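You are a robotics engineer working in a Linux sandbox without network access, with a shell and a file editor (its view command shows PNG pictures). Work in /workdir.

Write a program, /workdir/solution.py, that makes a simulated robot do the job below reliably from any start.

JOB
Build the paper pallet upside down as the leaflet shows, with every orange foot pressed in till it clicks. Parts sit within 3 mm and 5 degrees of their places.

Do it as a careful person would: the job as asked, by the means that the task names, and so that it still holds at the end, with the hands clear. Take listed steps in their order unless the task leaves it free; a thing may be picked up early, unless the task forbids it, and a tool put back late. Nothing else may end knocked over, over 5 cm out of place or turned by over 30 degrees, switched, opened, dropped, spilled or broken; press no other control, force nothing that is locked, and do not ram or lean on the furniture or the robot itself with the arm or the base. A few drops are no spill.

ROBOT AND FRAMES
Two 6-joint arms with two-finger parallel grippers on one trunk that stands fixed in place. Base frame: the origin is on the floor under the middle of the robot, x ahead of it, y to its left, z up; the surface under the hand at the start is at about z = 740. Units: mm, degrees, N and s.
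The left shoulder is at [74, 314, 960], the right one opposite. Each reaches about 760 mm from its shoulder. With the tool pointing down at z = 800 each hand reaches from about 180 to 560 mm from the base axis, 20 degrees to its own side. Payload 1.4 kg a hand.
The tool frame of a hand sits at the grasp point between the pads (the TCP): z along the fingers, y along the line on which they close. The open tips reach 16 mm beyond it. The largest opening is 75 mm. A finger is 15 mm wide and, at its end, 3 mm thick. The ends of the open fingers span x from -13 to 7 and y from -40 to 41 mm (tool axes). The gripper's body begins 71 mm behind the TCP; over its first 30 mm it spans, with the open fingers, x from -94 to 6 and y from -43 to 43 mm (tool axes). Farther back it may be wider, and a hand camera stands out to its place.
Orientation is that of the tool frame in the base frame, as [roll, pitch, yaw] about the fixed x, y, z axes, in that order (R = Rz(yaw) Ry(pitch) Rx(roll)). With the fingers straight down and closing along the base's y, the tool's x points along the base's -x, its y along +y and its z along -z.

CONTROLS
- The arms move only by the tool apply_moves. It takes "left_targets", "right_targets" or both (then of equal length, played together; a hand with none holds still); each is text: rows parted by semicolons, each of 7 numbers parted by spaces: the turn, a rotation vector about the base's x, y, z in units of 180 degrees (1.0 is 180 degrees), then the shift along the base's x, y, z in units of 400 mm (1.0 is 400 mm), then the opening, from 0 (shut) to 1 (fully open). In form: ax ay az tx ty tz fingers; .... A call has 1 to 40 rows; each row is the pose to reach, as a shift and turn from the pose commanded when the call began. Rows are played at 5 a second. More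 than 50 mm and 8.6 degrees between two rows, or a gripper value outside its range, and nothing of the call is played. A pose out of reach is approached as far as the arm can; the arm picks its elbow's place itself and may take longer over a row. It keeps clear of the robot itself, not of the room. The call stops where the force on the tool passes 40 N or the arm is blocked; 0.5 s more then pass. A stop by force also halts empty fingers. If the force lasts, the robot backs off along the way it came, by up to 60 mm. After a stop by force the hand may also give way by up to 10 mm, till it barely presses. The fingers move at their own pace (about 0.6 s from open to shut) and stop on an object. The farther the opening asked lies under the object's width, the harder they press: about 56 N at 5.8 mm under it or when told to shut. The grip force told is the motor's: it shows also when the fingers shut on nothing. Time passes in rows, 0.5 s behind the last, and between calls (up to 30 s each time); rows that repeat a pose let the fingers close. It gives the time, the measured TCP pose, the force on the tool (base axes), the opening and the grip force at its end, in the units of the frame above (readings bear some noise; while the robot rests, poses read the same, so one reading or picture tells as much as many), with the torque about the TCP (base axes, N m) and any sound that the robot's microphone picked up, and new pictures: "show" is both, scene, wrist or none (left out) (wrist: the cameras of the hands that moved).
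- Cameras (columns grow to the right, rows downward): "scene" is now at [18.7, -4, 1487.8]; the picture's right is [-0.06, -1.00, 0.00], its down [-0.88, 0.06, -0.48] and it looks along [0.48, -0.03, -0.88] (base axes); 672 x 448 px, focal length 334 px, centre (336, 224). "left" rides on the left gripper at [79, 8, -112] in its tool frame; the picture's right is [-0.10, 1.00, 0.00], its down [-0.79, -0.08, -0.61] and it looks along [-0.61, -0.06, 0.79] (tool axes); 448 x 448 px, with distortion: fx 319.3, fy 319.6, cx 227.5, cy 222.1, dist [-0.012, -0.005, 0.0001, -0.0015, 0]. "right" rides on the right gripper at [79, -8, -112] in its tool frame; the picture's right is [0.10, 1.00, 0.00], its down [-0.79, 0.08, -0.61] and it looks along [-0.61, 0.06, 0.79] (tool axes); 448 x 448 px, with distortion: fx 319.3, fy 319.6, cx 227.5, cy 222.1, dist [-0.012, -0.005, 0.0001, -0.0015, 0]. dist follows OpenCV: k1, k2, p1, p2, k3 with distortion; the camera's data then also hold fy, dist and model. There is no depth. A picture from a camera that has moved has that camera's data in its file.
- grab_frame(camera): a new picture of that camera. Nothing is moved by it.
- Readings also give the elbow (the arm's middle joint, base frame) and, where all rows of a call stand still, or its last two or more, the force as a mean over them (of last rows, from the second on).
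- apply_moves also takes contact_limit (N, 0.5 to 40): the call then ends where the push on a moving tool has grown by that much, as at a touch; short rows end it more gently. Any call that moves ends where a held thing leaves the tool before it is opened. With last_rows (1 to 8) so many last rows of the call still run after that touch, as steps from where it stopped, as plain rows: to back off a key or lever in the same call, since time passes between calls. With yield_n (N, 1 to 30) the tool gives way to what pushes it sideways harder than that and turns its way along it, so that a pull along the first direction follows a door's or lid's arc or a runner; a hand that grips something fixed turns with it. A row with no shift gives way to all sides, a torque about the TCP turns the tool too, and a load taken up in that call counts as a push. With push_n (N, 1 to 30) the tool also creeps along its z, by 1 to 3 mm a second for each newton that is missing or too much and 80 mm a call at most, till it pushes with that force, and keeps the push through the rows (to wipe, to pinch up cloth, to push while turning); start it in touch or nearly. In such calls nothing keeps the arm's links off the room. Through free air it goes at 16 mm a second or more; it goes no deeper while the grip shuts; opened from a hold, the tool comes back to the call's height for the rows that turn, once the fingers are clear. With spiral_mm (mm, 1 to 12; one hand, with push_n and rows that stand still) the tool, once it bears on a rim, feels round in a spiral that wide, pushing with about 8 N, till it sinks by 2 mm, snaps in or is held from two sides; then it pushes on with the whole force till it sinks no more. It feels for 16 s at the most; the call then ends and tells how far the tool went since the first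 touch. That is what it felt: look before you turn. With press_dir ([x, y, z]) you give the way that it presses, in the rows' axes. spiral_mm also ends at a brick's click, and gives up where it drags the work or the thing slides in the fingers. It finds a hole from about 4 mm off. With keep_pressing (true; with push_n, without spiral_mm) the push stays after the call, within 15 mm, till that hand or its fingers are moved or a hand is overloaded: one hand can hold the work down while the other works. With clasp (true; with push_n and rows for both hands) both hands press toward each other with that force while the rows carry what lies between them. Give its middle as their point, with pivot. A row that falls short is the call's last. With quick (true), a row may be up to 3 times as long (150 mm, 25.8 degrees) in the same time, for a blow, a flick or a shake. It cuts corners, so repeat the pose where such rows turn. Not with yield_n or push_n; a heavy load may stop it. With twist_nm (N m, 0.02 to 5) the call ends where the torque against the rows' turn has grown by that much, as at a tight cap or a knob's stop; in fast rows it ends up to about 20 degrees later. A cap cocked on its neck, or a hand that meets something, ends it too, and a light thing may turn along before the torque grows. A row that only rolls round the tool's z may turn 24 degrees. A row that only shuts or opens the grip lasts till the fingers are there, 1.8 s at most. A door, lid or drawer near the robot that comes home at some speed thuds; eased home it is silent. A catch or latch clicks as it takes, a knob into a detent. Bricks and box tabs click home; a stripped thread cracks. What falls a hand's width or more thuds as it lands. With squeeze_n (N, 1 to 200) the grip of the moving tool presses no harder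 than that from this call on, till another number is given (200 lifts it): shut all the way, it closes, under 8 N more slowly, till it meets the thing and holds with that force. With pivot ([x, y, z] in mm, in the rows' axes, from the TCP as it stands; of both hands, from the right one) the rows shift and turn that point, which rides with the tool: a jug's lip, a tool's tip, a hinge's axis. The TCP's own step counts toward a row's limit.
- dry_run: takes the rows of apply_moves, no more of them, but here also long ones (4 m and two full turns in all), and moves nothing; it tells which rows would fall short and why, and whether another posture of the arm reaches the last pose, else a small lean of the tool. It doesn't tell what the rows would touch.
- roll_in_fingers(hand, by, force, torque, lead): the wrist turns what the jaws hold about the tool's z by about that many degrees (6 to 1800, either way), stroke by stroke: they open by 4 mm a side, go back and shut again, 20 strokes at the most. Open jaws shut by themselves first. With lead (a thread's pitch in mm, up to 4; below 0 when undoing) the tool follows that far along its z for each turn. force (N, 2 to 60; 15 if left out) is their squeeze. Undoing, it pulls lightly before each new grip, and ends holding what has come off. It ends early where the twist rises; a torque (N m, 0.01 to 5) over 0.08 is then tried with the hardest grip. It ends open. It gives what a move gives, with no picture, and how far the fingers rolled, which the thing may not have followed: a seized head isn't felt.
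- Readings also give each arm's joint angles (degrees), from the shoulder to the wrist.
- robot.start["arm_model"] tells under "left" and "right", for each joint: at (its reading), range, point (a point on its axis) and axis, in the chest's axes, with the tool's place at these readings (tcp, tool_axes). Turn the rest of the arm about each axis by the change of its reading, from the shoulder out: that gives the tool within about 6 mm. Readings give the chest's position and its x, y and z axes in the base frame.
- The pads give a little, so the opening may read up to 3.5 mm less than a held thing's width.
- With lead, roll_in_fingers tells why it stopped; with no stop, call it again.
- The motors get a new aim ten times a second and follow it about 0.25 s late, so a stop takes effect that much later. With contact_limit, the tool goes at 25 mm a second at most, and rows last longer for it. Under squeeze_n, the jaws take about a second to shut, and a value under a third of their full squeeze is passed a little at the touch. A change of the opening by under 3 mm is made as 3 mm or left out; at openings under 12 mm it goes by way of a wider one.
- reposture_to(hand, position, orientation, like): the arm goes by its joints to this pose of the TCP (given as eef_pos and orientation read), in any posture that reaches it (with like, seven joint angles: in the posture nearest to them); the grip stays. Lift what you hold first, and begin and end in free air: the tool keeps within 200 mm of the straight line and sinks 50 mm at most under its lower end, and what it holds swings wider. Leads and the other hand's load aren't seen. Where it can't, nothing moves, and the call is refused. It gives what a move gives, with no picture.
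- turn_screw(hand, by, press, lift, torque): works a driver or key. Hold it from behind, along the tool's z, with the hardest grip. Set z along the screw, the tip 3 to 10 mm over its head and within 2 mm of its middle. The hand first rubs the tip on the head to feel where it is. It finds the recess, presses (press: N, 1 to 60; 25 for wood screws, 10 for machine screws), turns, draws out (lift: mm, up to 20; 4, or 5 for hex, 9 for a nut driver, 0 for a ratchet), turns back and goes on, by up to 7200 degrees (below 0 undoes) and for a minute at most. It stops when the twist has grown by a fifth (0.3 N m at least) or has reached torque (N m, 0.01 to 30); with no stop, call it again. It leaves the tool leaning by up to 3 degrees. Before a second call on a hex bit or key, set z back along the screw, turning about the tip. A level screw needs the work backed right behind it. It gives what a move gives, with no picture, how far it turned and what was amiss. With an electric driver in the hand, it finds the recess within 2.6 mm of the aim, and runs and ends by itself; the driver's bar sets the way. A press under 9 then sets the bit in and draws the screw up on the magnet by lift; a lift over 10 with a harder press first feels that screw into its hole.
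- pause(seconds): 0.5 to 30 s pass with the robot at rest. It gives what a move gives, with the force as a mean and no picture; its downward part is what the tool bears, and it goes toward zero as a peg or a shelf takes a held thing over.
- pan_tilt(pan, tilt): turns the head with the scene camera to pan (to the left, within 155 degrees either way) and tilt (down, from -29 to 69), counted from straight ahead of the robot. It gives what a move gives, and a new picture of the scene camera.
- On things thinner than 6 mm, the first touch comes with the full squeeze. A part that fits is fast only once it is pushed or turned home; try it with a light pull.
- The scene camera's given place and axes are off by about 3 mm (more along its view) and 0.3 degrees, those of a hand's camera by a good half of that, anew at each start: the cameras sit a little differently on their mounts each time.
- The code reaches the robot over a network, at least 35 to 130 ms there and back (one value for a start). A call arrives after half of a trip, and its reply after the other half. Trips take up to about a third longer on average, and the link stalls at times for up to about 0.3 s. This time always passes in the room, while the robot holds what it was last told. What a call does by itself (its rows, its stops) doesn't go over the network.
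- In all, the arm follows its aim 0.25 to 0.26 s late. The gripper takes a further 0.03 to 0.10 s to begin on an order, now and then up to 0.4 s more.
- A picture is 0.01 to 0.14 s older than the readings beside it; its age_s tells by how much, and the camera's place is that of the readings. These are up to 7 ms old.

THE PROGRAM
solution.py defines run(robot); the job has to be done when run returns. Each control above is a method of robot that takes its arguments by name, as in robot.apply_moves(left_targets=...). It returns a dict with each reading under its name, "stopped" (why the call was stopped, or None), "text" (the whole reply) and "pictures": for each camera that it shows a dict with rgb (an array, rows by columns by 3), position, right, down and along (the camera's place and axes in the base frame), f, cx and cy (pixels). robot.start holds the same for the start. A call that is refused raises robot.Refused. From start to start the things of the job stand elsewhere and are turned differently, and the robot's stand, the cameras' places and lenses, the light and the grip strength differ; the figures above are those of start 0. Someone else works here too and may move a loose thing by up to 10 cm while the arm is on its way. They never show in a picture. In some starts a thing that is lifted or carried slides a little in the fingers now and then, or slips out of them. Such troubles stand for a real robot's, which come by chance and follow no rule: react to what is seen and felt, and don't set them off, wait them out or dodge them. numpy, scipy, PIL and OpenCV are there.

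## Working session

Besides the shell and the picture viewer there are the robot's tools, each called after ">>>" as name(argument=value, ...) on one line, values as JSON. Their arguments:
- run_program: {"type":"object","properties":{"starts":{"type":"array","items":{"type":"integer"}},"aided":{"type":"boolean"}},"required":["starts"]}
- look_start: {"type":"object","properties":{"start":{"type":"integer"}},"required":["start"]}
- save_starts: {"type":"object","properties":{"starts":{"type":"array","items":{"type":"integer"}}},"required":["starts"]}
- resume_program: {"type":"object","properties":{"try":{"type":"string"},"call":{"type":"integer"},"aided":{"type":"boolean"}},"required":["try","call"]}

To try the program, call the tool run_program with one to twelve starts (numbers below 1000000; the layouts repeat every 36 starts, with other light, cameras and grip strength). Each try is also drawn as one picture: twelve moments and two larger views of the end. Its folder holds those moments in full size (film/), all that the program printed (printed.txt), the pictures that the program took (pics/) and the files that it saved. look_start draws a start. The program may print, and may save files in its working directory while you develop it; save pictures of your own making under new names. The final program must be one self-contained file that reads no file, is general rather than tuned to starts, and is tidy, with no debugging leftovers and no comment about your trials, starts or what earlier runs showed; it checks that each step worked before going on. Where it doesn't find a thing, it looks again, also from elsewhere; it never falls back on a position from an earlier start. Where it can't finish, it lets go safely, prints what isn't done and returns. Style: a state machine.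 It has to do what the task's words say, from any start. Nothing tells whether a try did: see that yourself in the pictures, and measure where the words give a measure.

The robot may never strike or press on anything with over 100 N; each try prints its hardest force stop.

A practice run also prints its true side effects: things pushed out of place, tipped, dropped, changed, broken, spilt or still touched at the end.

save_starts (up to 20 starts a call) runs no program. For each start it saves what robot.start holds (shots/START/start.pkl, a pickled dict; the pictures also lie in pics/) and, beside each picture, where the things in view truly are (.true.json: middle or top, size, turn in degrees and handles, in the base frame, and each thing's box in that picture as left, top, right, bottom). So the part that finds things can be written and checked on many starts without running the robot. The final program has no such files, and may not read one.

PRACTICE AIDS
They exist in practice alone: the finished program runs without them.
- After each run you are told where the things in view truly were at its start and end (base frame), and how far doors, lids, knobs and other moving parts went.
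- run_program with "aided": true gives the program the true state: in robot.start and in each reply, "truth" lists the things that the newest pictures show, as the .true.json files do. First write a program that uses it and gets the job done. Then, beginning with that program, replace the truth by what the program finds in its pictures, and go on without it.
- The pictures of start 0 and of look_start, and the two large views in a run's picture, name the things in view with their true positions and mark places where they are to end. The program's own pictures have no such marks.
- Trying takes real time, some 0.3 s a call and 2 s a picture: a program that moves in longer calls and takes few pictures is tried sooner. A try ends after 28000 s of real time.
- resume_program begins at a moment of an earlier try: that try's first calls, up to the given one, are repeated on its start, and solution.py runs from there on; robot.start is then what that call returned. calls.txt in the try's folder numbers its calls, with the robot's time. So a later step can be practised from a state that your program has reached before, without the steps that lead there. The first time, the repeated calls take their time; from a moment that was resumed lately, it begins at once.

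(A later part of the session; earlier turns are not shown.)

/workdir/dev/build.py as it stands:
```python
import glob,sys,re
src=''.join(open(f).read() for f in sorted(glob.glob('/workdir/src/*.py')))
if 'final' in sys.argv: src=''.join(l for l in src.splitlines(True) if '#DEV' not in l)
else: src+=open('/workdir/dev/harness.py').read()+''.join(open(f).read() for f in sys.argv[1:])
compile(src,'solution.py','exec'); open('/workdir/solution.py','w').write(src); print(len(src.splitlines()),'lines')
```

>>> run_program(starts=[245,246,248,250,252,253,255,260,262,265,266,271], aided=true)

```text
start 245: the program ran to its end; ended at 1001 s after 544 calls; force stops 0; side effects: none; picture: runs/067_start245/film.png
truly, at the start (base frame, mm): pallet deck middle [411.0, -79.0, 750.0], turned -95.0 degrees; pallet core middle [419.0, 336.0, 770.0], turned 81.0 degrees; pallet core middle [340.0, 367.0, 770.0], turned 91.0 degrees; pallet core middle [304.0, 471.0, 770.0], turned -168.0 degrees; pallet core middle [275.0, 205.0, 770.0], turned -33.0 degrees; pallet core middle [270.0, 312.0, 770.0], turned -4.0 degrees; pallet core middle [337.0, 298.0, 770.0], turned -161.0 degrees; pallet runner middle [498.0, -357.0, 748.0], turned -90.0 degrees; pallet runner middle [425.0, -431.0, 748.0], turned -90.0 degrees; pallet runner middle [472.0, -549.0, 748.0], turned -100.0 degrees; pallet foot middle [601.0, 220.0, 761.0], turned 89.0 degrees; pallet foot middle [420.0, 466.0, 761.0], turned 124.0 degrees; pallet foot middle [363.0, 204.0, 761.0], turned -107.0 degrees; pallet foot middle [735.0, 272.0, 761.0], turned -1.0 degrees; pallet foot middle [473.0, 258.0, 761.0], turned -168.0 degrees; pallet foot middle [509.0, 379.0, 761.0], turned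 167.0 degrees
truly, at the end (base frame, mm): pallet deck middle [412.0, -79.0, 750.0], turned -95.0 degrees; pallet core middle [302.0, -70.0, 780.0], turned 22.0 degrees; pallet core middle [290.0, -230.0, 780.0], turned 129.0 degrees; pallet runner middle [412.0, -79.0, 812.0], turned -94.0 degrees; pallet runner middle [399.0, -238.0, 812.0], turned -94.0 degrees; pallet runner middle [424.0, 82.0, 812.0], turned -95.0 degrees; pallet foot middle [509.0, -247.0, 791.0], turned -108.0 degrees; pallet foot middle [289.0, -229.0, 791.0], turned 6.0 degrees; pallet foot middle [534.0, 72.0, 791.0], turned -171.0 degrees; pallet foot middle [315.0, 90.0, 791.0], turned 84.0 degrees; pallet foot middle [521.0, -87.0, 791.0], turned 62.0 degrees; pallet foot middle [302.0, -70.0, 791.0], turned 10.0 degrees
Trouble: the left arm stopped: stopped in row 5 (left hand): the held thing left the tool; the commanded pose is now the measured one
Trouble: the left arm stopped: stopped in row 6 (left hand): the held thing left the tool; the commanded pose is now the measured one
The pallet is built, and all six feet clicked.
calls 544 robot s 1000.7 real s 696 cpu 43

start 246: the program ran to its end; ended at 1002 s after 513 calls; force stops 0; side effects: none; picture: runs/067_start246/film.png
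truly, at the start (base frame, mm): pallet deck middle [425.0, -30.0, 750.0], turned -90.0 degrees; pallet core middle [393.0, 247.0, 770.0], turned 124.0 degrees; pallet core middle [307.0, 283.0, 770.0], turned -163.0 degrees; pallet core middle [282.0, 215.0, 770.0], turned 170.0 degrees; pallet core middle [463.0, 482.0, 770.0], turned 56.0 degrees; pallet core middle [355.0, 467.0, 770.0], turned 54.0 degrees; pallet core middle [754.0, 343.0, 770.0], turned -9.0 degrees; pallet runner middle [547.0, -287.0, 748.0], turned 87.0 degrees; pallet runner middle [441.0, -399.0, 748.0], turned -84.0 degrees; pallet foot middle [496.0, 223.0, 761.0], turned -79.0 degrees; pallet foot middle [622.0, 302.0, 761.0], turned 139.0 degrees; pallet foot middle [464.0, 380.0, 761.0], turned -83.0 degrees; pallet foot middle [625.0, 149.0, 761.0], turned -160.0 degrees; pallet foot middle [461.0, 321.0, 761.0], turned -3.0 degrees; pallet foot middle [554.0, 423.0, 761.0], turned -73.0 degrees
truly, at the end (base frame, mm): pallet deck middle [425.0, -30.0, 750.0], turned -90.0 degrees; pallet core middle [536.0, -29.0, 780.0], turned 36.0 degrees; pallet runner middle [425.0, 130.0, 812.0], turned 90.0 degrees; pallet runner middle [426.0, -30.0, 812.0], turned -90.0 degrees; pallet runner middle [426.0, -190.0, 812.0], turned -90.0 degrees; pallet foot middle [315.0, 130.0, 791.0], turned 120.0 degrees; pallet foot middle [535.0, -30.0, 791.0], turned 133.0 degrees; pallet foot middle [315.0, -30.0, 791.0], turned 68.0 degrees; pallet foot middle [315.0, -190.0, 791.0], turned 15.0 degrees; pallet foot middle [535.0, -190.0, 791.0], turned 31.0 degrees; pallet foot middle [535.0, 130.0, 791.0], turned 149.0 degrees
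Trouble: a core is gone from before the fingers
The pallet is built, and all six feet clicked.
calls 513 robot s 1002.3 real s 711 cpu 45

start 248: the program ran to its end; ended at 1012 s after 535 calls; force stops 0; side effects: none; picture: runs/067_start248/film.png
truly, at the start (base frame, mm): pallet deck middle [475.0, -30.0, 750.0], turned -90.0 degrees; pallet core middle [391.0, 225.0, 770.0], turned -132.0 degrees; pallet core middle [287.0, 126.0, 770.0], turned 178.0 degrees; pallet core middle [395.0, 472.0, 770.0], turned 50.0 degrees; pallet core middle [580.0, 354.0, 770.0], turned -2.0 degrees; pallet core middle [493.0, 500.0, 770.0], turned -158.0 degrees; pallet core middle [670.0, 342.0, 770.0], turned 165.0 degrees; pallet runner middle [513.0, -292.0, 748.0], turned -89.0 degrees; pallet runner middle [509.0, -417.0, 748.0], turned -87.0 degrees; pallet runner middle [576.0, -566.0, 748.0], turned -103.0 degrees; pallet foot middle [406.0, 362.0, 761.0], turned -164.0 degrees; pallet foot middle [658.0, 261.0, 761.0], turned 170.0 degrees; pallet foot middle [327.0, 323.0, 761.0], turned -141.0 degrees; pallet foot middle [686.0, 0.0, 761.0], turned 4.0 degrees; pallet foot middle [506.0, 233.0, 761.0], turned 9.0 degrees; pallet foot middle [601.0, 433.0, 761.0], turned -105.0 degrees
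truly, at the end (base frame, mm): pallet deck middle [475.0, -29.0, 750.0], turned -90.0 degrees; pallet core middle [585.0, -29.0, 780.0], turned -41.0 degrees; pallet runner middle [476.0, -29.0, 812.0], turned -90.0 degrees; pallet runner middle [475.0, 131.0, 812.0], turned -90.0 degrees; pallet runner middle [475.0, -190.0, 812.0], turned -90.0 degrees; pallet foot middle [365.0, -30.0, 791.0], turned 62.0 degrees; pallet foot middle [585.0, -29.0, 791.0], turned -179.0 degrees; pallet foot middle [585.0, 131.0, 791.0], turned 158.0 degrees; pallet foot middle [365.0, -190.0, 791.0], turned -137.0 degrees; pallet foot middle [585.0, -189.0, 791.0], turned 11.0 degrees; pallet foot middle [365.0, 130.0, 791.0], turned 73.0 degrees
Trouble: the right arm stopped: stopped in row 6 (right hand): the held thing left the tool; the commanded pose is now the measured one
The pallet is built, and all six feet clicked.
calls 535 robot s 1011.4 real s 720 cpu 46

start 250: the program ran to its end; ended at 1060 s after 538 calls; force stops 0; side effects: none; picture: runs/067_start250/film.png
truly, at the start (base frame, mm): pallet deck middle [406.0, 16.0, 750.0], turned -90.0 degrees; pallet core middle [619.0, 458.0, 770.0], turned -172.0 degrees; pallet core middle [250.0, 379.0, 770.0], turned 95.0 degrees; pallet core middle [434.0, 551.0, 770.0], turned 16.0 degrees; pallet core middle [393.0, 300.0, 770.0], turned -71.0 degrees; pallet core middle [290.0, 534.0, 770.0], turned -175.0 degrees; pallet core middle [487.0, 265.0, 770.0], turned -48.0 degrees; pallet runner middle [419.0, -244.0, 748.0], turned -94.0 degrees; pallet runner middle [447.0, -332.0, 748.0], turned -91.0 degrees; pallet runner middle [491.0, -447.0, 748.0], turned -91.0 degrees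; pallet foot middle [622.0, 27.0, 761.0], turned -131.0 degrees; pallet foot middle [351.0, 428.0, 761.0], turned 86.0 degrees; pallet foot middle [455.0, 451.0, 781.0], turned -100.0 degrees; pallet foot middle [618.0, 250.0, 761.0], turned 179.0 degrees; pallet foot middle [736.0, 411.0, 761.0], turned -175.0 degrees; pallet foot middle [562.0, 342.0, 761.0], turned -75.0 degrees
truly, at the end (base frame, mm): pallet deck middle [406.0, 16.0, 750.0], turned -90.0 degrees; pallet core middle [515.0, -144.0, 780.0], turned 163.0 degrees; pallet core middle [517.0, 16.0, 780.0], turned -40.0 degrees; pallet runner middle [406.0, -143.0, 812.0], turned -91.0 degrees; pallet runner middle [407.0, 17.0, 812.0], turned -91.0 degrees; pallet runner middle [408.0, 177.0, 812.0], turned -91.0 degrees; pallet foot middle [515.0, -145.0, 791.0], turned 148.0 degrees; pallet foot middle [295.0, -143.0, 791.0], turned 39.0 degrees; pallet foot middle [298.0, 177.0, 791.0], turned -149.0 degrees; pallet foot middle [518.0, 175.0, 791.0], turned 140.0 degrees; pallet foot middle [516.0, 15.0, 791.0], turned 26.0 degrees; pallet foot middle [296.0, 17.0, 791.0], turned 71.0 degrees
Trouble: the left arm stopped: stopped in row 7 (left hand): the held thing left the tool; the commanded pose is now the measured one
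The pallet is built, and all six feet clicked.
calls 538 robot s 1059.8 real s 736 cpu 54

start 252: the program ran to its end; ended at 1010 s after 526 calls; force stops 0; side effects: none; picture: runs/067_start252/film.png
truly, at the start (base frame, mm): pallet deck middle [468.0, -40.0, 750.0], turned -93.0 degrees; pallet core middle [314.0, 221.0, 770.0], turned 81.0 degrees; pallet core middle [288.0, 304.0, 770.0], turned 159.0 degrees; pallet core middle [381.0, 387.0, 770.0], turned 161.0 degrees; pallet core middle [370.0, 297.0, 770.0], turned -54.0 degrees; pallet core middle [478.0, 524.0, 770.0], turned -45.0 degrees; pallet core middle [548.0, 345.0, 770.0], turned -180.0 degrees; pallet runner middle [432.0, -293.0, 748.0], turned -90.0 degrees; pallet runner middle [464.0, -391.0, 748.0], turned -89.0 degrees; pallet foot middle [514.0, 221.0, 781.0], turned -81.0 degrees; pallet foot middle [764.0, 262.0, 761.0], turned -40.0 degrees; pallet foot middle [448.0, 383.0, 761.0], turned 170.0 degrees; pallet foot middle [587.0, 256.0, 761.0], turned -177.0 degrees; pallet foot middle [764.0, 421.0, 761.0], turned 125.0 degrees; pallet foot middle [661.0, 462.0, 761.0], turned 138.0 degrees
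truly, at the end (base frame, mm): pallet deck middle [468.0, -39.0, 750.0], turned -93.0 degrees; pallet core middle [579.0, -44.0, 780.0], turned 171.0 degrees; pallet runner middle [461.0, -199.0, 812.0], turned -93.0 degrees; pallet runner middle [468.0, -39.0, 812.0], turned -93.0 degrees; pallet runner middle [476.0, 121.0, 812.0], turned 87.0 degrees; pallet foot middle [366.0, 126.0, 791.0], turned -101.0 degrees; pallet foot middle [571.0, -204.0, 791.0], turned 11.0 degrees; pallet foot middle [586.0, 115.0, 791.0], turned -161.0 degrees; pallet foot middle [578.0, -44.0, 791.0], turned 124.0 degrees; pallet foot middle [351.0, -194.0, 791.0], turned 71.0 degrees; pallet foot middle [358.0, -34.0, 791.0], turned 153.0 degrees
The pallet is built, and all six feet clicked.
calls 526 robot s 1009.9 real s 694 cpu 49

start 253: the program ran to its end; ended at 1172 s after 616 calls; force stops 0; side effects: none; picture: runs/067_start253/film.png
truly, at the start (base frame, mm): pallet deck middle [467.0, 18.0, 750.0], turned -91.0 degrees; pallet core middle [509.0, 267.0, 770.0], turned -13.0 degrees; pallet core middle [396.0, 374.0, 770.0], turned -68.0 degrees; pallet core middle [325.0, 287.0, 770.0], turned -48.0 degrees; pallet core middle [599.0, 298.0, 770.0], turned -91.0 degrees; pallet core middle [815.0, 311.0, 770.0], turned 147.0 degrees; pallet core middle [679.0, 232.0, 770.0], turned -147.0 degrees; pallet runner middle [474.0, -246.0, 748.0], turned -91.0 degrees; pallet runner middle [523.0, -344.0, 748.0], turned -84.0 degrees; pallet runner middle [487.0, -495.0, 748.0], turned 74.0 degrees; pallet foot middle [671.0, 154.0, 761.0], turned 49.0 degrees; pallet foot middle [504.0, 479.0, 761.0], turned 1.0 degrees; pallet foot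 middle [565.0, 360.0, 761.0], turned -97.0 degrees; pallet foot middle [380.0, 557.0, 761.0], turned 64.0 degrees; pallet foot middle [686.0, 312.0, 761.0], turned 134.0 degrees; pallet foot middle [691.0, 516.0, 761.0], turned -7.0 degrees
truly, at the end (base frame, mm): pallet deck middle [467.0, 18.0, 750.0], turned -91.0 degrees; pallet core middle [574.0, -145.0, 780.0], turned -139.0 degrees; pallet core middle [578.0, 15.0, 780.0], turned -168.0 degrees; pallet runner middle [464.0, -142.0, 812.0], turned -91.0 degrees; pallet runner middle [468.0, 18.0, 812.0], turned -92.0 degrees; pallet runner middle [472.0, 178.0, 812.0], turned 89.0 degrees; pallet foot middle [353.0, -139.0, 791.0], turned 39.0 degrees; pallet foot middle [577.0, 15.0, 791.0], turned 135.0 degrees; pallet foot middle [361.0, 181.0, 791.0], turned 68.0 degrees; pallet foot middle [581.0, 175.0, 791.0], turned -149.0 degrees; pallet foot middle [357.0, 21.0, 791.0], turned 106.0 degrees; pallet foot middle [573.0, -145.0, 791.0], turned 67.0 degrees
Trouble: the right arm stopped: stopped in row 7 (right hand): the held thing left the tool; the commanded pose is now the measured one
Trouble: a runner is gone from before the fingers
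Trouble: the left arm stopped: stopped in row 28 (left hand): the held thing left the tool; the commanded pose is now the measured one
The pallet is built, and all six feet clicked.
calls 616 robot s 1172.3 real s 808 cpu 54

start 255: the program ran to its end; ended at 981 s after 517 calls; force stops 0; side effects: none; picture: runs/067_start255/film.png
truly, at the start (base frame, mm): pallet deck middle [443.0, 127.0, 750.0], turned -94.0 degrees; pallet core middle [315.0, 396.0, 770.0], turned 161.0 degrees; pallet core middle [318.0, 526.0, 770.0], turned -128.0 degrees; pallet core middle [526.0, 554.0, 770.0], turned 146.0 degrees; pallet core middle [408.0, 672.0, 770.0], turned 113.0 degrees; pallet core middle [570.0, 676.0, 770.0], turned -161.0 degrees; pallet core middle [428.0, 434.0, 770.0], turned 5.0 degrees; pallet runner middle [467.0, -142.0, 748.0], turned -90.0 degrees; pallet runner middle [508.0, -239.0, 748.0], turned -89.0 degrees; pallet runner middle [583.0, -360.0, 748.0], turned 84.0 degrees; pallet foot middle [537.0, 396.0, 761.0], turned 10.0 degrees; pallet foot middle [536.0, 468.0, 781.0], turned -90.0 degrees; pallet foot middle [701.0, 404.0, 761.0], turned -94.0 degrees; pallet foot middle [402.0, 548.0, 761.0], turned 149.0 degrees; pallet foot middle [681.0, 558.0, 761.0], turned 42.0 degrees; pallet foot middle [608.0, 474.0, 781.0], turned -110.0 degrees
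truly, at the end (base frame, mm): pallet deck middle [443.0, 128.0, 750.0], turned -94.0 degrees; pallet core middle [344.0, 295.0, 780.0], turned 139.0 degrees; pallet core middle [542.0, -39.0, 780.0], turned 128.0 degrees; pallet runner middle [454.0, 287.0, 812.0], turned -94.0 degrees; pallet runner middle [433.0, -32.0, 812.0], turned -94.0 degrees; pallet runner middle [444.0, 127.0, 812.0], turned 86.0 degrees; pallet foot middle [333.0, 135.0, 791.0], turned 113.0 degrees; pallet foot middle [553.0, 120.0, 791.0], turned -126.0 degrees; pallet foot middle [541.0, -40.0, 791.0], turned 156.0 degrees; pallet foot middle [564.0, 279.0, 791.0], turned 122.0 degrees; pallet foot middle [345.0, 295.0, 791.0], turned 163.0 degrees; pallet foot middle [322.0, -24.0, 791.0], turned -178.0 degrees
Trouble: a foot lies otherwise than planned
The pallet is built, and all six feet clicked.
calls 517 robot s 980.6 real s 680 cpu 43

start 260: the program ran to its end; ended at 1170 s after 599 calls; force stops 0; side effects: none; picture: runs/067_start260/film.png
truly, at the start (base frame, mm): pallet deck middle [525.0, -30.0, 750.0], turned -90.0 degrees; pallet core middle [336.0, 51.0, 770.0], turned -86.0 degrees; pallet core middle [375.0, 307.0, 770.0], turned 69.0 degrees; pallet core middle [420.0, 474.0, 770.0], turned 155.0 degrees; pallet core middle [704.0, 220.0, 770.0], turned -68.0 degrees; pallet core middle [352.0, 464.0, 770.0], turned -177.0 degrees; pallet core middle [486.0, 234.0, 770.0], turned -28.0 degrees; pallet runner middle [485.0, -293.0, 748.0], turned -93.0 degrees; pallet runner middle [535.0, -388.0, 748.0], turned -85.0 degrees; pallet foot middle [463.0, 391.0, 761.0], turned 101.0 degrees; pallet foot middle [569.0, 370.0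, 761.0], turned 26.0 degrees; pallet foot middle [572.0, 238.0, 761.0], turned 136.0 degrees; pallet foot middle [731.0, 102.0, 761.0], turned 179.0 degrees; pallet foot middle [707.0, 313.0, 761.0], turned -20.0 degrees; pallet foot middle [721.0, 434.0, 761.0], turned 65.0 degrees
truly, at the end (base frame, mm): pallet deck middle [487.0, -33.0, 750.0], turned -89.0 degrees; pallet core middle [598.0, -32.0, 780.0], turned -16.0 degrees; pallet runner middle [488.0, -33.0, 812.0], turned -89.0 degrees; pallet runner middle [485.0, 128.0, 812.0], turned -89.0 degrees; pallet runner middle [489.0, -194.0, 812.0], turned 91.0 degrees; pallet foot middle [595.0, 128.0, 791.0], turned 152.0 degrees; pallet foot middle [379.0, -195.0, 791.0], turned 49.0 degrees; pallet foot middle [377.0, -35.0, 791.0], turned -153.0 degrees; pallet foot middle [599.0, -192.0, 791.0], turned -162.0 degrees; pallet foot middle [597.0, -32.0, 791.0], turned 60.0 degrees; pallet foot middle [375.0, 125.0, 791.0], turned 135.0 degrees
The pallet is built, and all six feet clicked.
calls 599 robot s 1169.8 real s 794 cpu 64

start 262: the program ran to its end; ended at 1082 s after 564 calls; force stops 0; side effects: none; picture: runs/067_start262/film.png
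truly, at the start (base frame, mm): pallet deck middle [504.0, 17.0, 750.0], turned -90.0 degrees; pallet core middle [577.0, 345.0, 770.0], turned -130.0 degrees; pallet core middle [303.0, 178.0, 770.0], turned -177.0 degrees; pallet core middle [349.0, 444.0, 770.0], turned -23.0 degrees; pallet core middle [362.0, 356.0, 770.0], turned 12.0 degrees; pallet core middle [784.0, 305.0, 770.0], turned -1.0 degrees; pallet core middle [351.0, 539.0, 770.0], turned 95.0 degrees; pallet runner middle [475.0, -241.0, 748.0], turned -86.0 degrees; pallet runner middle [517.0, -341.0, 748.0], turned -91.0 degrees; pallet foot middle [565.0, 432.0, 761.0], turned 123.0 degrees; pallet foot middle [438.0, 489.0, 761.0], turned -124.0 degrees; pallet foot middle [723.0, 503.0, 761.0], turned 44.0 degrees; pallet foot middle [638.0, 279.0, 761.0], turned 70.0 degrees; pallet foot middle [546.0, 561.0, 761.0], turned 126.0 degrees; pallet foot middle [465.0, 325.0, 761.0], turned -178.0 degrees
truly, at the end (base frame, mm): pallet deck middle [478.0, 35.0, 750.0], turned -93.0 degrees; pallet core middle [588.0, 29.0, 780.0], turned -127.0 degrees; pallet core middle [578.0, -131.0, 780.0], turned -29.0 degrees; pallet runner middle [478.0, 35.0, 812.0], turned -93.0 degrees; pallet runner middle [487.0, 194.0, 812.0], turned -93.0 degrees; pallet runner middle [468.0, -125.0, 812.0], turned -93.0 degrees; pallet foot middle [359.0, -120.0, 791.0], turned 83.0 degrees; pallet foot middle [596.0, 189.0, 791.0], turned 146.0 degrees; pallet foot middle [579.0, -131.0, 791.0], turned 59.0 degrees; pallet foot middle [368.0, 40.0, 791.0], turned -95.0 degrees; pallet foot middle [376.0, 200.0, 791.0], turned -149.0 degrees; pallet foot middle [587.0, 29.0, 791.0], turned 135.0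 degrees
The pallet is built, and all six feet clicked.
calls 564 robot s 1081.4 real s 759 cpu 47

start 265: the program ran to its end; ended at 1246 s after 643 calls; force stops 0; side effects: none; picture: runs/067_start265/film.png
truly, at the start (base frame, mm): pallet deck middle [475.0, -30.0, 750.0], turned -90.0 degrees; pallet core middle [397.0, 411.0, 770.0], turned -84.0 degrees; pallet core middle [755.0, 394.0, 770.0], turned -30.0 degrees; pallet core middle [282.0, 151.0, 770.0], turned -4.0 degrees; pallet core middle [343.0, 221.0, 770.0], turned 71.0 degrees; pallet core middle [396.0, 322.0, 770.0], turned -137.0 degrees; pallet runner middle [493.0, -299.0, 748.0], turned -90.0 degrees; pallet runner middle [457.0, -401.0, 748.0], turned -89.0 degrees; pallet foot middle [499.0, 225.0, 761.0], turned -38.0 degrees; pallet foot middle [511.0, 411.0, 761.0], turned 55.0 degrees; pallet foot middle [467.0, 473.0, 761.0], turned -111.0 degrees; pallet foot middle [691.0, 218.0, 761.0], turned -8.0 degrees; pallet foot middle [671.0, 308.0, 761.0], turned 102.0 degrees; pallet foot middle [550.0, 345.0, 761.0], turned 68.0 degrees
truly, at the end (base frame, mm): pallet deck middle [475.0, -30.0, 750.0], turned -90.0 degrees; pallet core middle [586.0, -29.0, 780.0], turned -108.0 degrees; pallet runner middle [476.0, -30.0, 812.0], turned -90.0 degrees; pallet runner middle [475.0, -190.0, 812.0], turned -90.0 degrees; pallet runner middle [476.0, 131.0, 812.0], turned 90.0 degrees; pallet foot middle [365.0, 130.0, 791.0], turned 91.0 degrees; pallet foot middle [365.0, -30.0, 791.0], turned -99.0 degrees; pallet foot middle [365.0, -190.0, 791.0], turned 31.0 degrees; pallet foot middle [585.0, -190.0, 791.0], turned 12.0 degrees; pallet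 foot middle [585.0, -30.0, 791.0], turned 94.0 degrees; pallet foot middle [585.0, 130.0, 791.0], turned 141.0 degrees
The pallet is built, and all six feet clicked.
calls 643 robot s 1246.3 real s 874 cpu 75

start 266: the program ran to its end; ended at 1183 s after 599 calls; force stops 0; side effects: none; picture: runs/067_start266/film.png
truly, at the start (base frame, mm): pallet deck middle [475.0, -80.0, 750.0], turned -90.0 degrees; pallet core middle [270.0, 61.0, 770.0], turned -72.0 degrees; pallet core middle [443.0, 335.0, 770.0], turned -83.0 degrees; pallet core middle [298.0, 368.0, 770.0], turned 91.0 degrees; pallet core middle [468.0, 184.0, 770.0], turned 170.0 degrees; pallet core middle [369.0, 329.0, 770.0], turned 19.0 degrees; pallet core middle [545.0, 236.0, 770.0], turned -91.0 degrees; pallet runner middle [451.0, -353.0, 748.0], turned -90.0 degrees; pallet runner middle [561.0, -443.0, 748.0], turned 91.0 degrees; pallet foot middle [361.0, 195.0, 761.0], turned -115.0 degrees; pallet foot middle [484.0, 479.0, 761.0], turned -106.0 degrees; pallet foot middle [530.0, 319.0, 761.0], turned 133.0 degrees; pallet foot middle [670.0, 200.0, 761.0], turned -118.0 degrees; pallet foot middle [682.0, 297.0, 761.0], turned 15.0 degrees; pallet foot middle [761.0, 372.0, 761.0], turned -10.0 degrees
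truly, at the end (base frame, mm): pallet deck middle [475.0, -80.0, 750.0], turned -90.0 degrees; pallet core middle [366.0, -240.0, 780.0], turned -133.0 degrees; pallet core middle [586.0, 80.0, 780.0], turned 138.0 degrees; pallet core middle [586.0, -79.0, 780.0], turned -155.0 degrees; pallet runner middle [476.0, -79.0, 812.0], turned -90.0 degrees; pallet runner middle [476.0, -240.0, 812.0], turned -90.0 degrees; pallet runner middle [477.0, 80.0, 812.0], turned 90.0 degrees; pallet foot middle [365.0, -80.0, 791.0], turned 101.0 degrees; pallet foot middle [585.0, 80.0, 791.0], turned 134.0 degrees; pallet foot middle [365.0, 80.0, 791.0], turned 118.0 degrees; pallet foot middle [585.0, -80.0, 791.0], turned 180.0 degrees; pallet foot middle [365.0, -240.0, 791.0], turned -178.0 degrees; pallet foot middle [585.0, -240.0, 791.0], turned -85.0 degrees
Trouble: a runner is gone from before the fingers
The pallet is built, and all six feet clicked.
calls 599 robot s 1182.6 real s 832 cpu 69

start 271: the program ran to its end; ended at 968 s after 516 calls; force stops 0; side effects: none; picture: runs/067_start271/film.png
truly, at the start (base frame, mm): pallet deck middle [473.0, -93.0, 750.0], turned -88.0 degrees; pallet core middle [555.0, 369.0, 770.0], turned 76.0 degrees; pallet core middle [355.0, 301.0, 770.0], turned 178.0 degrees; pallet core middle [275.0, 352.0, 770.0], turned 118.0 degrees; pallet core middle [345.0, 426.0, 770.0], turned 82.0 degrees; pallet core middle [671.0, 66.0, 770.0], turned -179.0 degrees; pallet core middle [332.0, 185.0, 770.0], turned 101.0 degrees; pallet runner middle [441.0, -347.0, 748.0], turned -90.0 degrees; pallet runner middle [542.0, -434.0, 748.0], turned -88.0 degrees; pallet runner middle [550.0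, -527.0, 748.0], turned -93.0 degrees; pallet foot middle [427.0, 200.0, 761.0], turned -21.0 degrees; pallet foot middle [626.0, 286.0, 761.0], turned 61.0 degrees; pallet foot middle [579.0, 172.0, 781.0], turned -107.0 degrees; pallet foot middle [762.0, 357.0, 761.0], turned 155.0 degrees; pallet foot middle [446.0, 327.0, 761.0], turned -54.0 degrees
truly, at the end (base frame, mm): pallet deck middle [472.0, -92.0, 750.0], turned -88.0 degrees; pallet core middle [583.0, -88.0, 780.0], turned 82.0 degrees; pallet core middle [587.0, -248.0, 780.0], turned 177.0 degrees; pallet runner middle [468.0, 68.0, 812.0], turned -88.0 degrees; pallet runner middle [474.0, -92.0, 812.0], turned -88.0 degrees; pallet runner middle [478.0, -252.0, 812.0], turned -88.0 degrees; pallet foot middle [588.0, -248.0, 791.0], turned 9.0 degrees; pallet foot middle [362.0, -96.0, 791.0], turned -175.0 degrees; pallet foot middle [577.0, 72.0, 791.0], turned 147.0 degrees; pallet foot middle [357.0, 64.0, 791.0], turned -130.0 degrees; pallet foot middle [582.0, -88.0, 791.0], turned 120.0 degrees; pallet foot middle [368.0, -256.0, 791.0], turned 123.0 degrees
The pallet is built, and all six feet clicked.
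calls 516 robot s 967.5 real s 665 cpu 41
```

```bash
cd /workdir && python dev/build.py final && python dev/lint.py; awk 'length>120' solution.py | head; wc solution.py; cmp solution.py /tmp/final.py
```

```text
2557 lines
unused ['_core_edges', '_deck_edges', '_foot_edges', '_runner_edges']
undefined top x
undefined top y
undefined top side
undefined top angle
undefined top lean
undefined top short
undefined top along
undefined top grasp
undefined top width
undefined top skew
undefined top sense
undefined top yaw
undefined top roll
  2557  16025 131182 solution.py
solution.py /tmp/final.py differ: byte 51599, line 1074
```

```bash
cd /workdir && cat dev/build.py dev/lint.py; ls -la /tmp/final.py; diff solution.py /tmp/final.py | head -50
```

```text
import glob,sys,re
src=''.join(open(f).read() for f in sorted(glob.glob('/workdir/src/*.py')))
if 'final' in sys.argv: src=''.join(l for l in src.splitlines(True) if '#DEV' not in l)
else: src+=open('/workdir/dev/harness.py').read()+''.join(open(f).read() for f in sys.argv[1:])
compile(src,'solution.py','exec'); open('/workdir/solution.py','w').write(src); print(len(src.splitlines()),'lines')
import ast,re,sys,collections,builtins,symtable
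src=open('/tmp/final.py').read(); tree=ast.parse(src)
words=collections.Counter(re.findall(r'[A-Za-z_]\w*',re.sub(r'""".*?"""|#.*','',src)))
loads=collections.Counter(); stores=set()
for n in ast.walk(tree):
    if isinstance(n,ast.Name):
        if isinstance(n.ctx,ast.Load): loads[n.id]+=1
    elif isinstance(n,ast.Attribute):
        if isinstance(n.ctx,ast.Load): loads[n.attr]+=1
        else: stores.add(n.attr)
    elif isinstance(n,(ast.FunctionDef,ast.ClassDef)): stores.add(n.name)
top=set()
for n in tree.body:
    if isinstance(n,ast.Assign):
        for t in n.targets: top|={x.id for x in ast.walk(t) if isinstance(x,ast.Name)}
print('unused',sorted(x for x in stores|top if not loads[x] and not x.startswith('__')))
for f in ast.walk(tree):
    if isinstance(f,ast.FunctionDef):
        l={n.id for n in ast.walk(f) if isinstance(n,ast.Name) and isinstance(n.ctx,ast.Load)}
        s={n.id for n in ast.walk(f) if isinstance(n,ast.Name) and isinstance(n.ctx,ast.Store)}|{a.arg for a in f.args.args}
        if s-l-{'_','self'}: print('local',f.name,s-l-{'_','self'})
g={}; exec(src,g)
def walk(t):
    for s in t.get_symbols():
        if s.is_global() and s.is_referenced() and s.get_name() not in g and not hasattr(builtins,s.get_name()): print('undefined',t.get_name(),s.get_name())
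    for c in t.get_children(): walk(c)
walk(symtable.symtable(src,'f','exec'))
-rw-r--r-- 1 agent agent 129366 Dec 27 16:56 /tmp/final.py
1074d1073
<         across_trunk = np.exp((joints[0, fit, 0] - 68) / 3)
1076c1075
<                       + 2 * np.exp(-bend / 10) + across_trunk + 0.6 * lean ** 2 + 0.5 * roll + roll ** 2)
---
>                       + 2 * np.exp(-bend / 10) + 0.6 * lean ** 2 + 0.5 * roll + roll ** 2)
1309d1307
< ASKEW = {"core": [(5, 5, 15, SPINS[::4]), (21, 4, 61, SPINS[::2])], "runner": [], "foot": [(34, 48, 81, SPINS)]}
1319c1317
<         self.part, self.clicked, self.firm, self.presses = None, False, False, 0
---
>         self.part, self.clicked, self.presses = None, False, 0
1364c1362
<         """The poses that a part may have come to here: seated, on the rim, or askew with its end in the hole."""
---
>         """The poses that a part may have come to here: seated, on the rim, or caught in it askew."""
1366c1364
<         for out, up, tilt, ways in ASKEW[self.kind]:
---
>         for out, up, tilt, ways in ((5, 5, 15, SPINS[::4]), (21, 4, 61, SPINS[::2])) if self.kind == "core" else ():
1383,1387d1380
<     def out(self):
<         """How far the slot lies from the nearer arm."""
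<         return min(np.linalg.norm((self.at[:3, 3] - arm_base(side))[:2]) for side in SIDES)
< 
<     @property
1394c1387
<         self.part, self.firm, self.presses, self.best_match = part, False, 0, 0.0
---
>         self.part, self.clicked, self.presses, self.best_match = part, False, 0, 0.0
1433,1435d1425
<     def unpressed(self):
<         return [slot for slot in self.slots if slot.kind == "foot" and slot.part and not (slot.clicked and slot.firm)]
< 
1531c1521
<         if slot.kind == "core" and slot.shows(view):
---
>         if slot.kind != "runner" and slot.shows(view) != {"core": None, "foot": "foot"}[slot.kind]:
1537c1527
<         if max(shares) > (0.75 if slot.kind == "runner" else 0.55):
---
>         if max(shares) > {"core": 0.55, "runner": 0.75, "foot": 0.0}[slot.kind]:
1539c1529
<         return parts[0] if slot.kind == "foot" and slot.shows(view) == "foot" else None
---
>         return None
1812,1813c1802,1804
<         for number in np.argsort([-slot.out for slot in slots]):
<             worst = max(worst, (slots[number].out - EASY_REACH) / 20)
---
```

```bash
cd /workdir && cp solution.py /tmp/final.py && python dev/lint.py; grep -n "_core_edges\|_edges\"" solution.py | head; timeout 560 python dev/smoke.py runs/021_start9 140 | tail -15
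```

```text
unused ['_core_edges', '_deck_edges', '_foot_edges', '_runner_edges']
undefined top x
undefined top y
undefined top side
undefined top angle
undefined top lean
undefined top short
undefined top along
undefined top grasp
undefined top width
undefined top skew
undefined top sense
undefined top yaw
undefined top roll
563:        rows = getattr(self, "_%s_edges" % self.kind)(local_eye)
611:    def _core_edges(self, eye):
Trouble: a core is not where it was
Trouble: a core is not where it was
Trouble: a core is not where it was
Trouble: a core is not where it was
Trouble: a core lies otherwise than planned
Trouble: a core is not where it was
Trouble: a core is not where it was
Trouble: a core is not where it was
Trouble: a core is not where it was
Trouble: a core is not where it was
Trouble: a core is not where it was
Trouble: a core is not where it was
replayed
```

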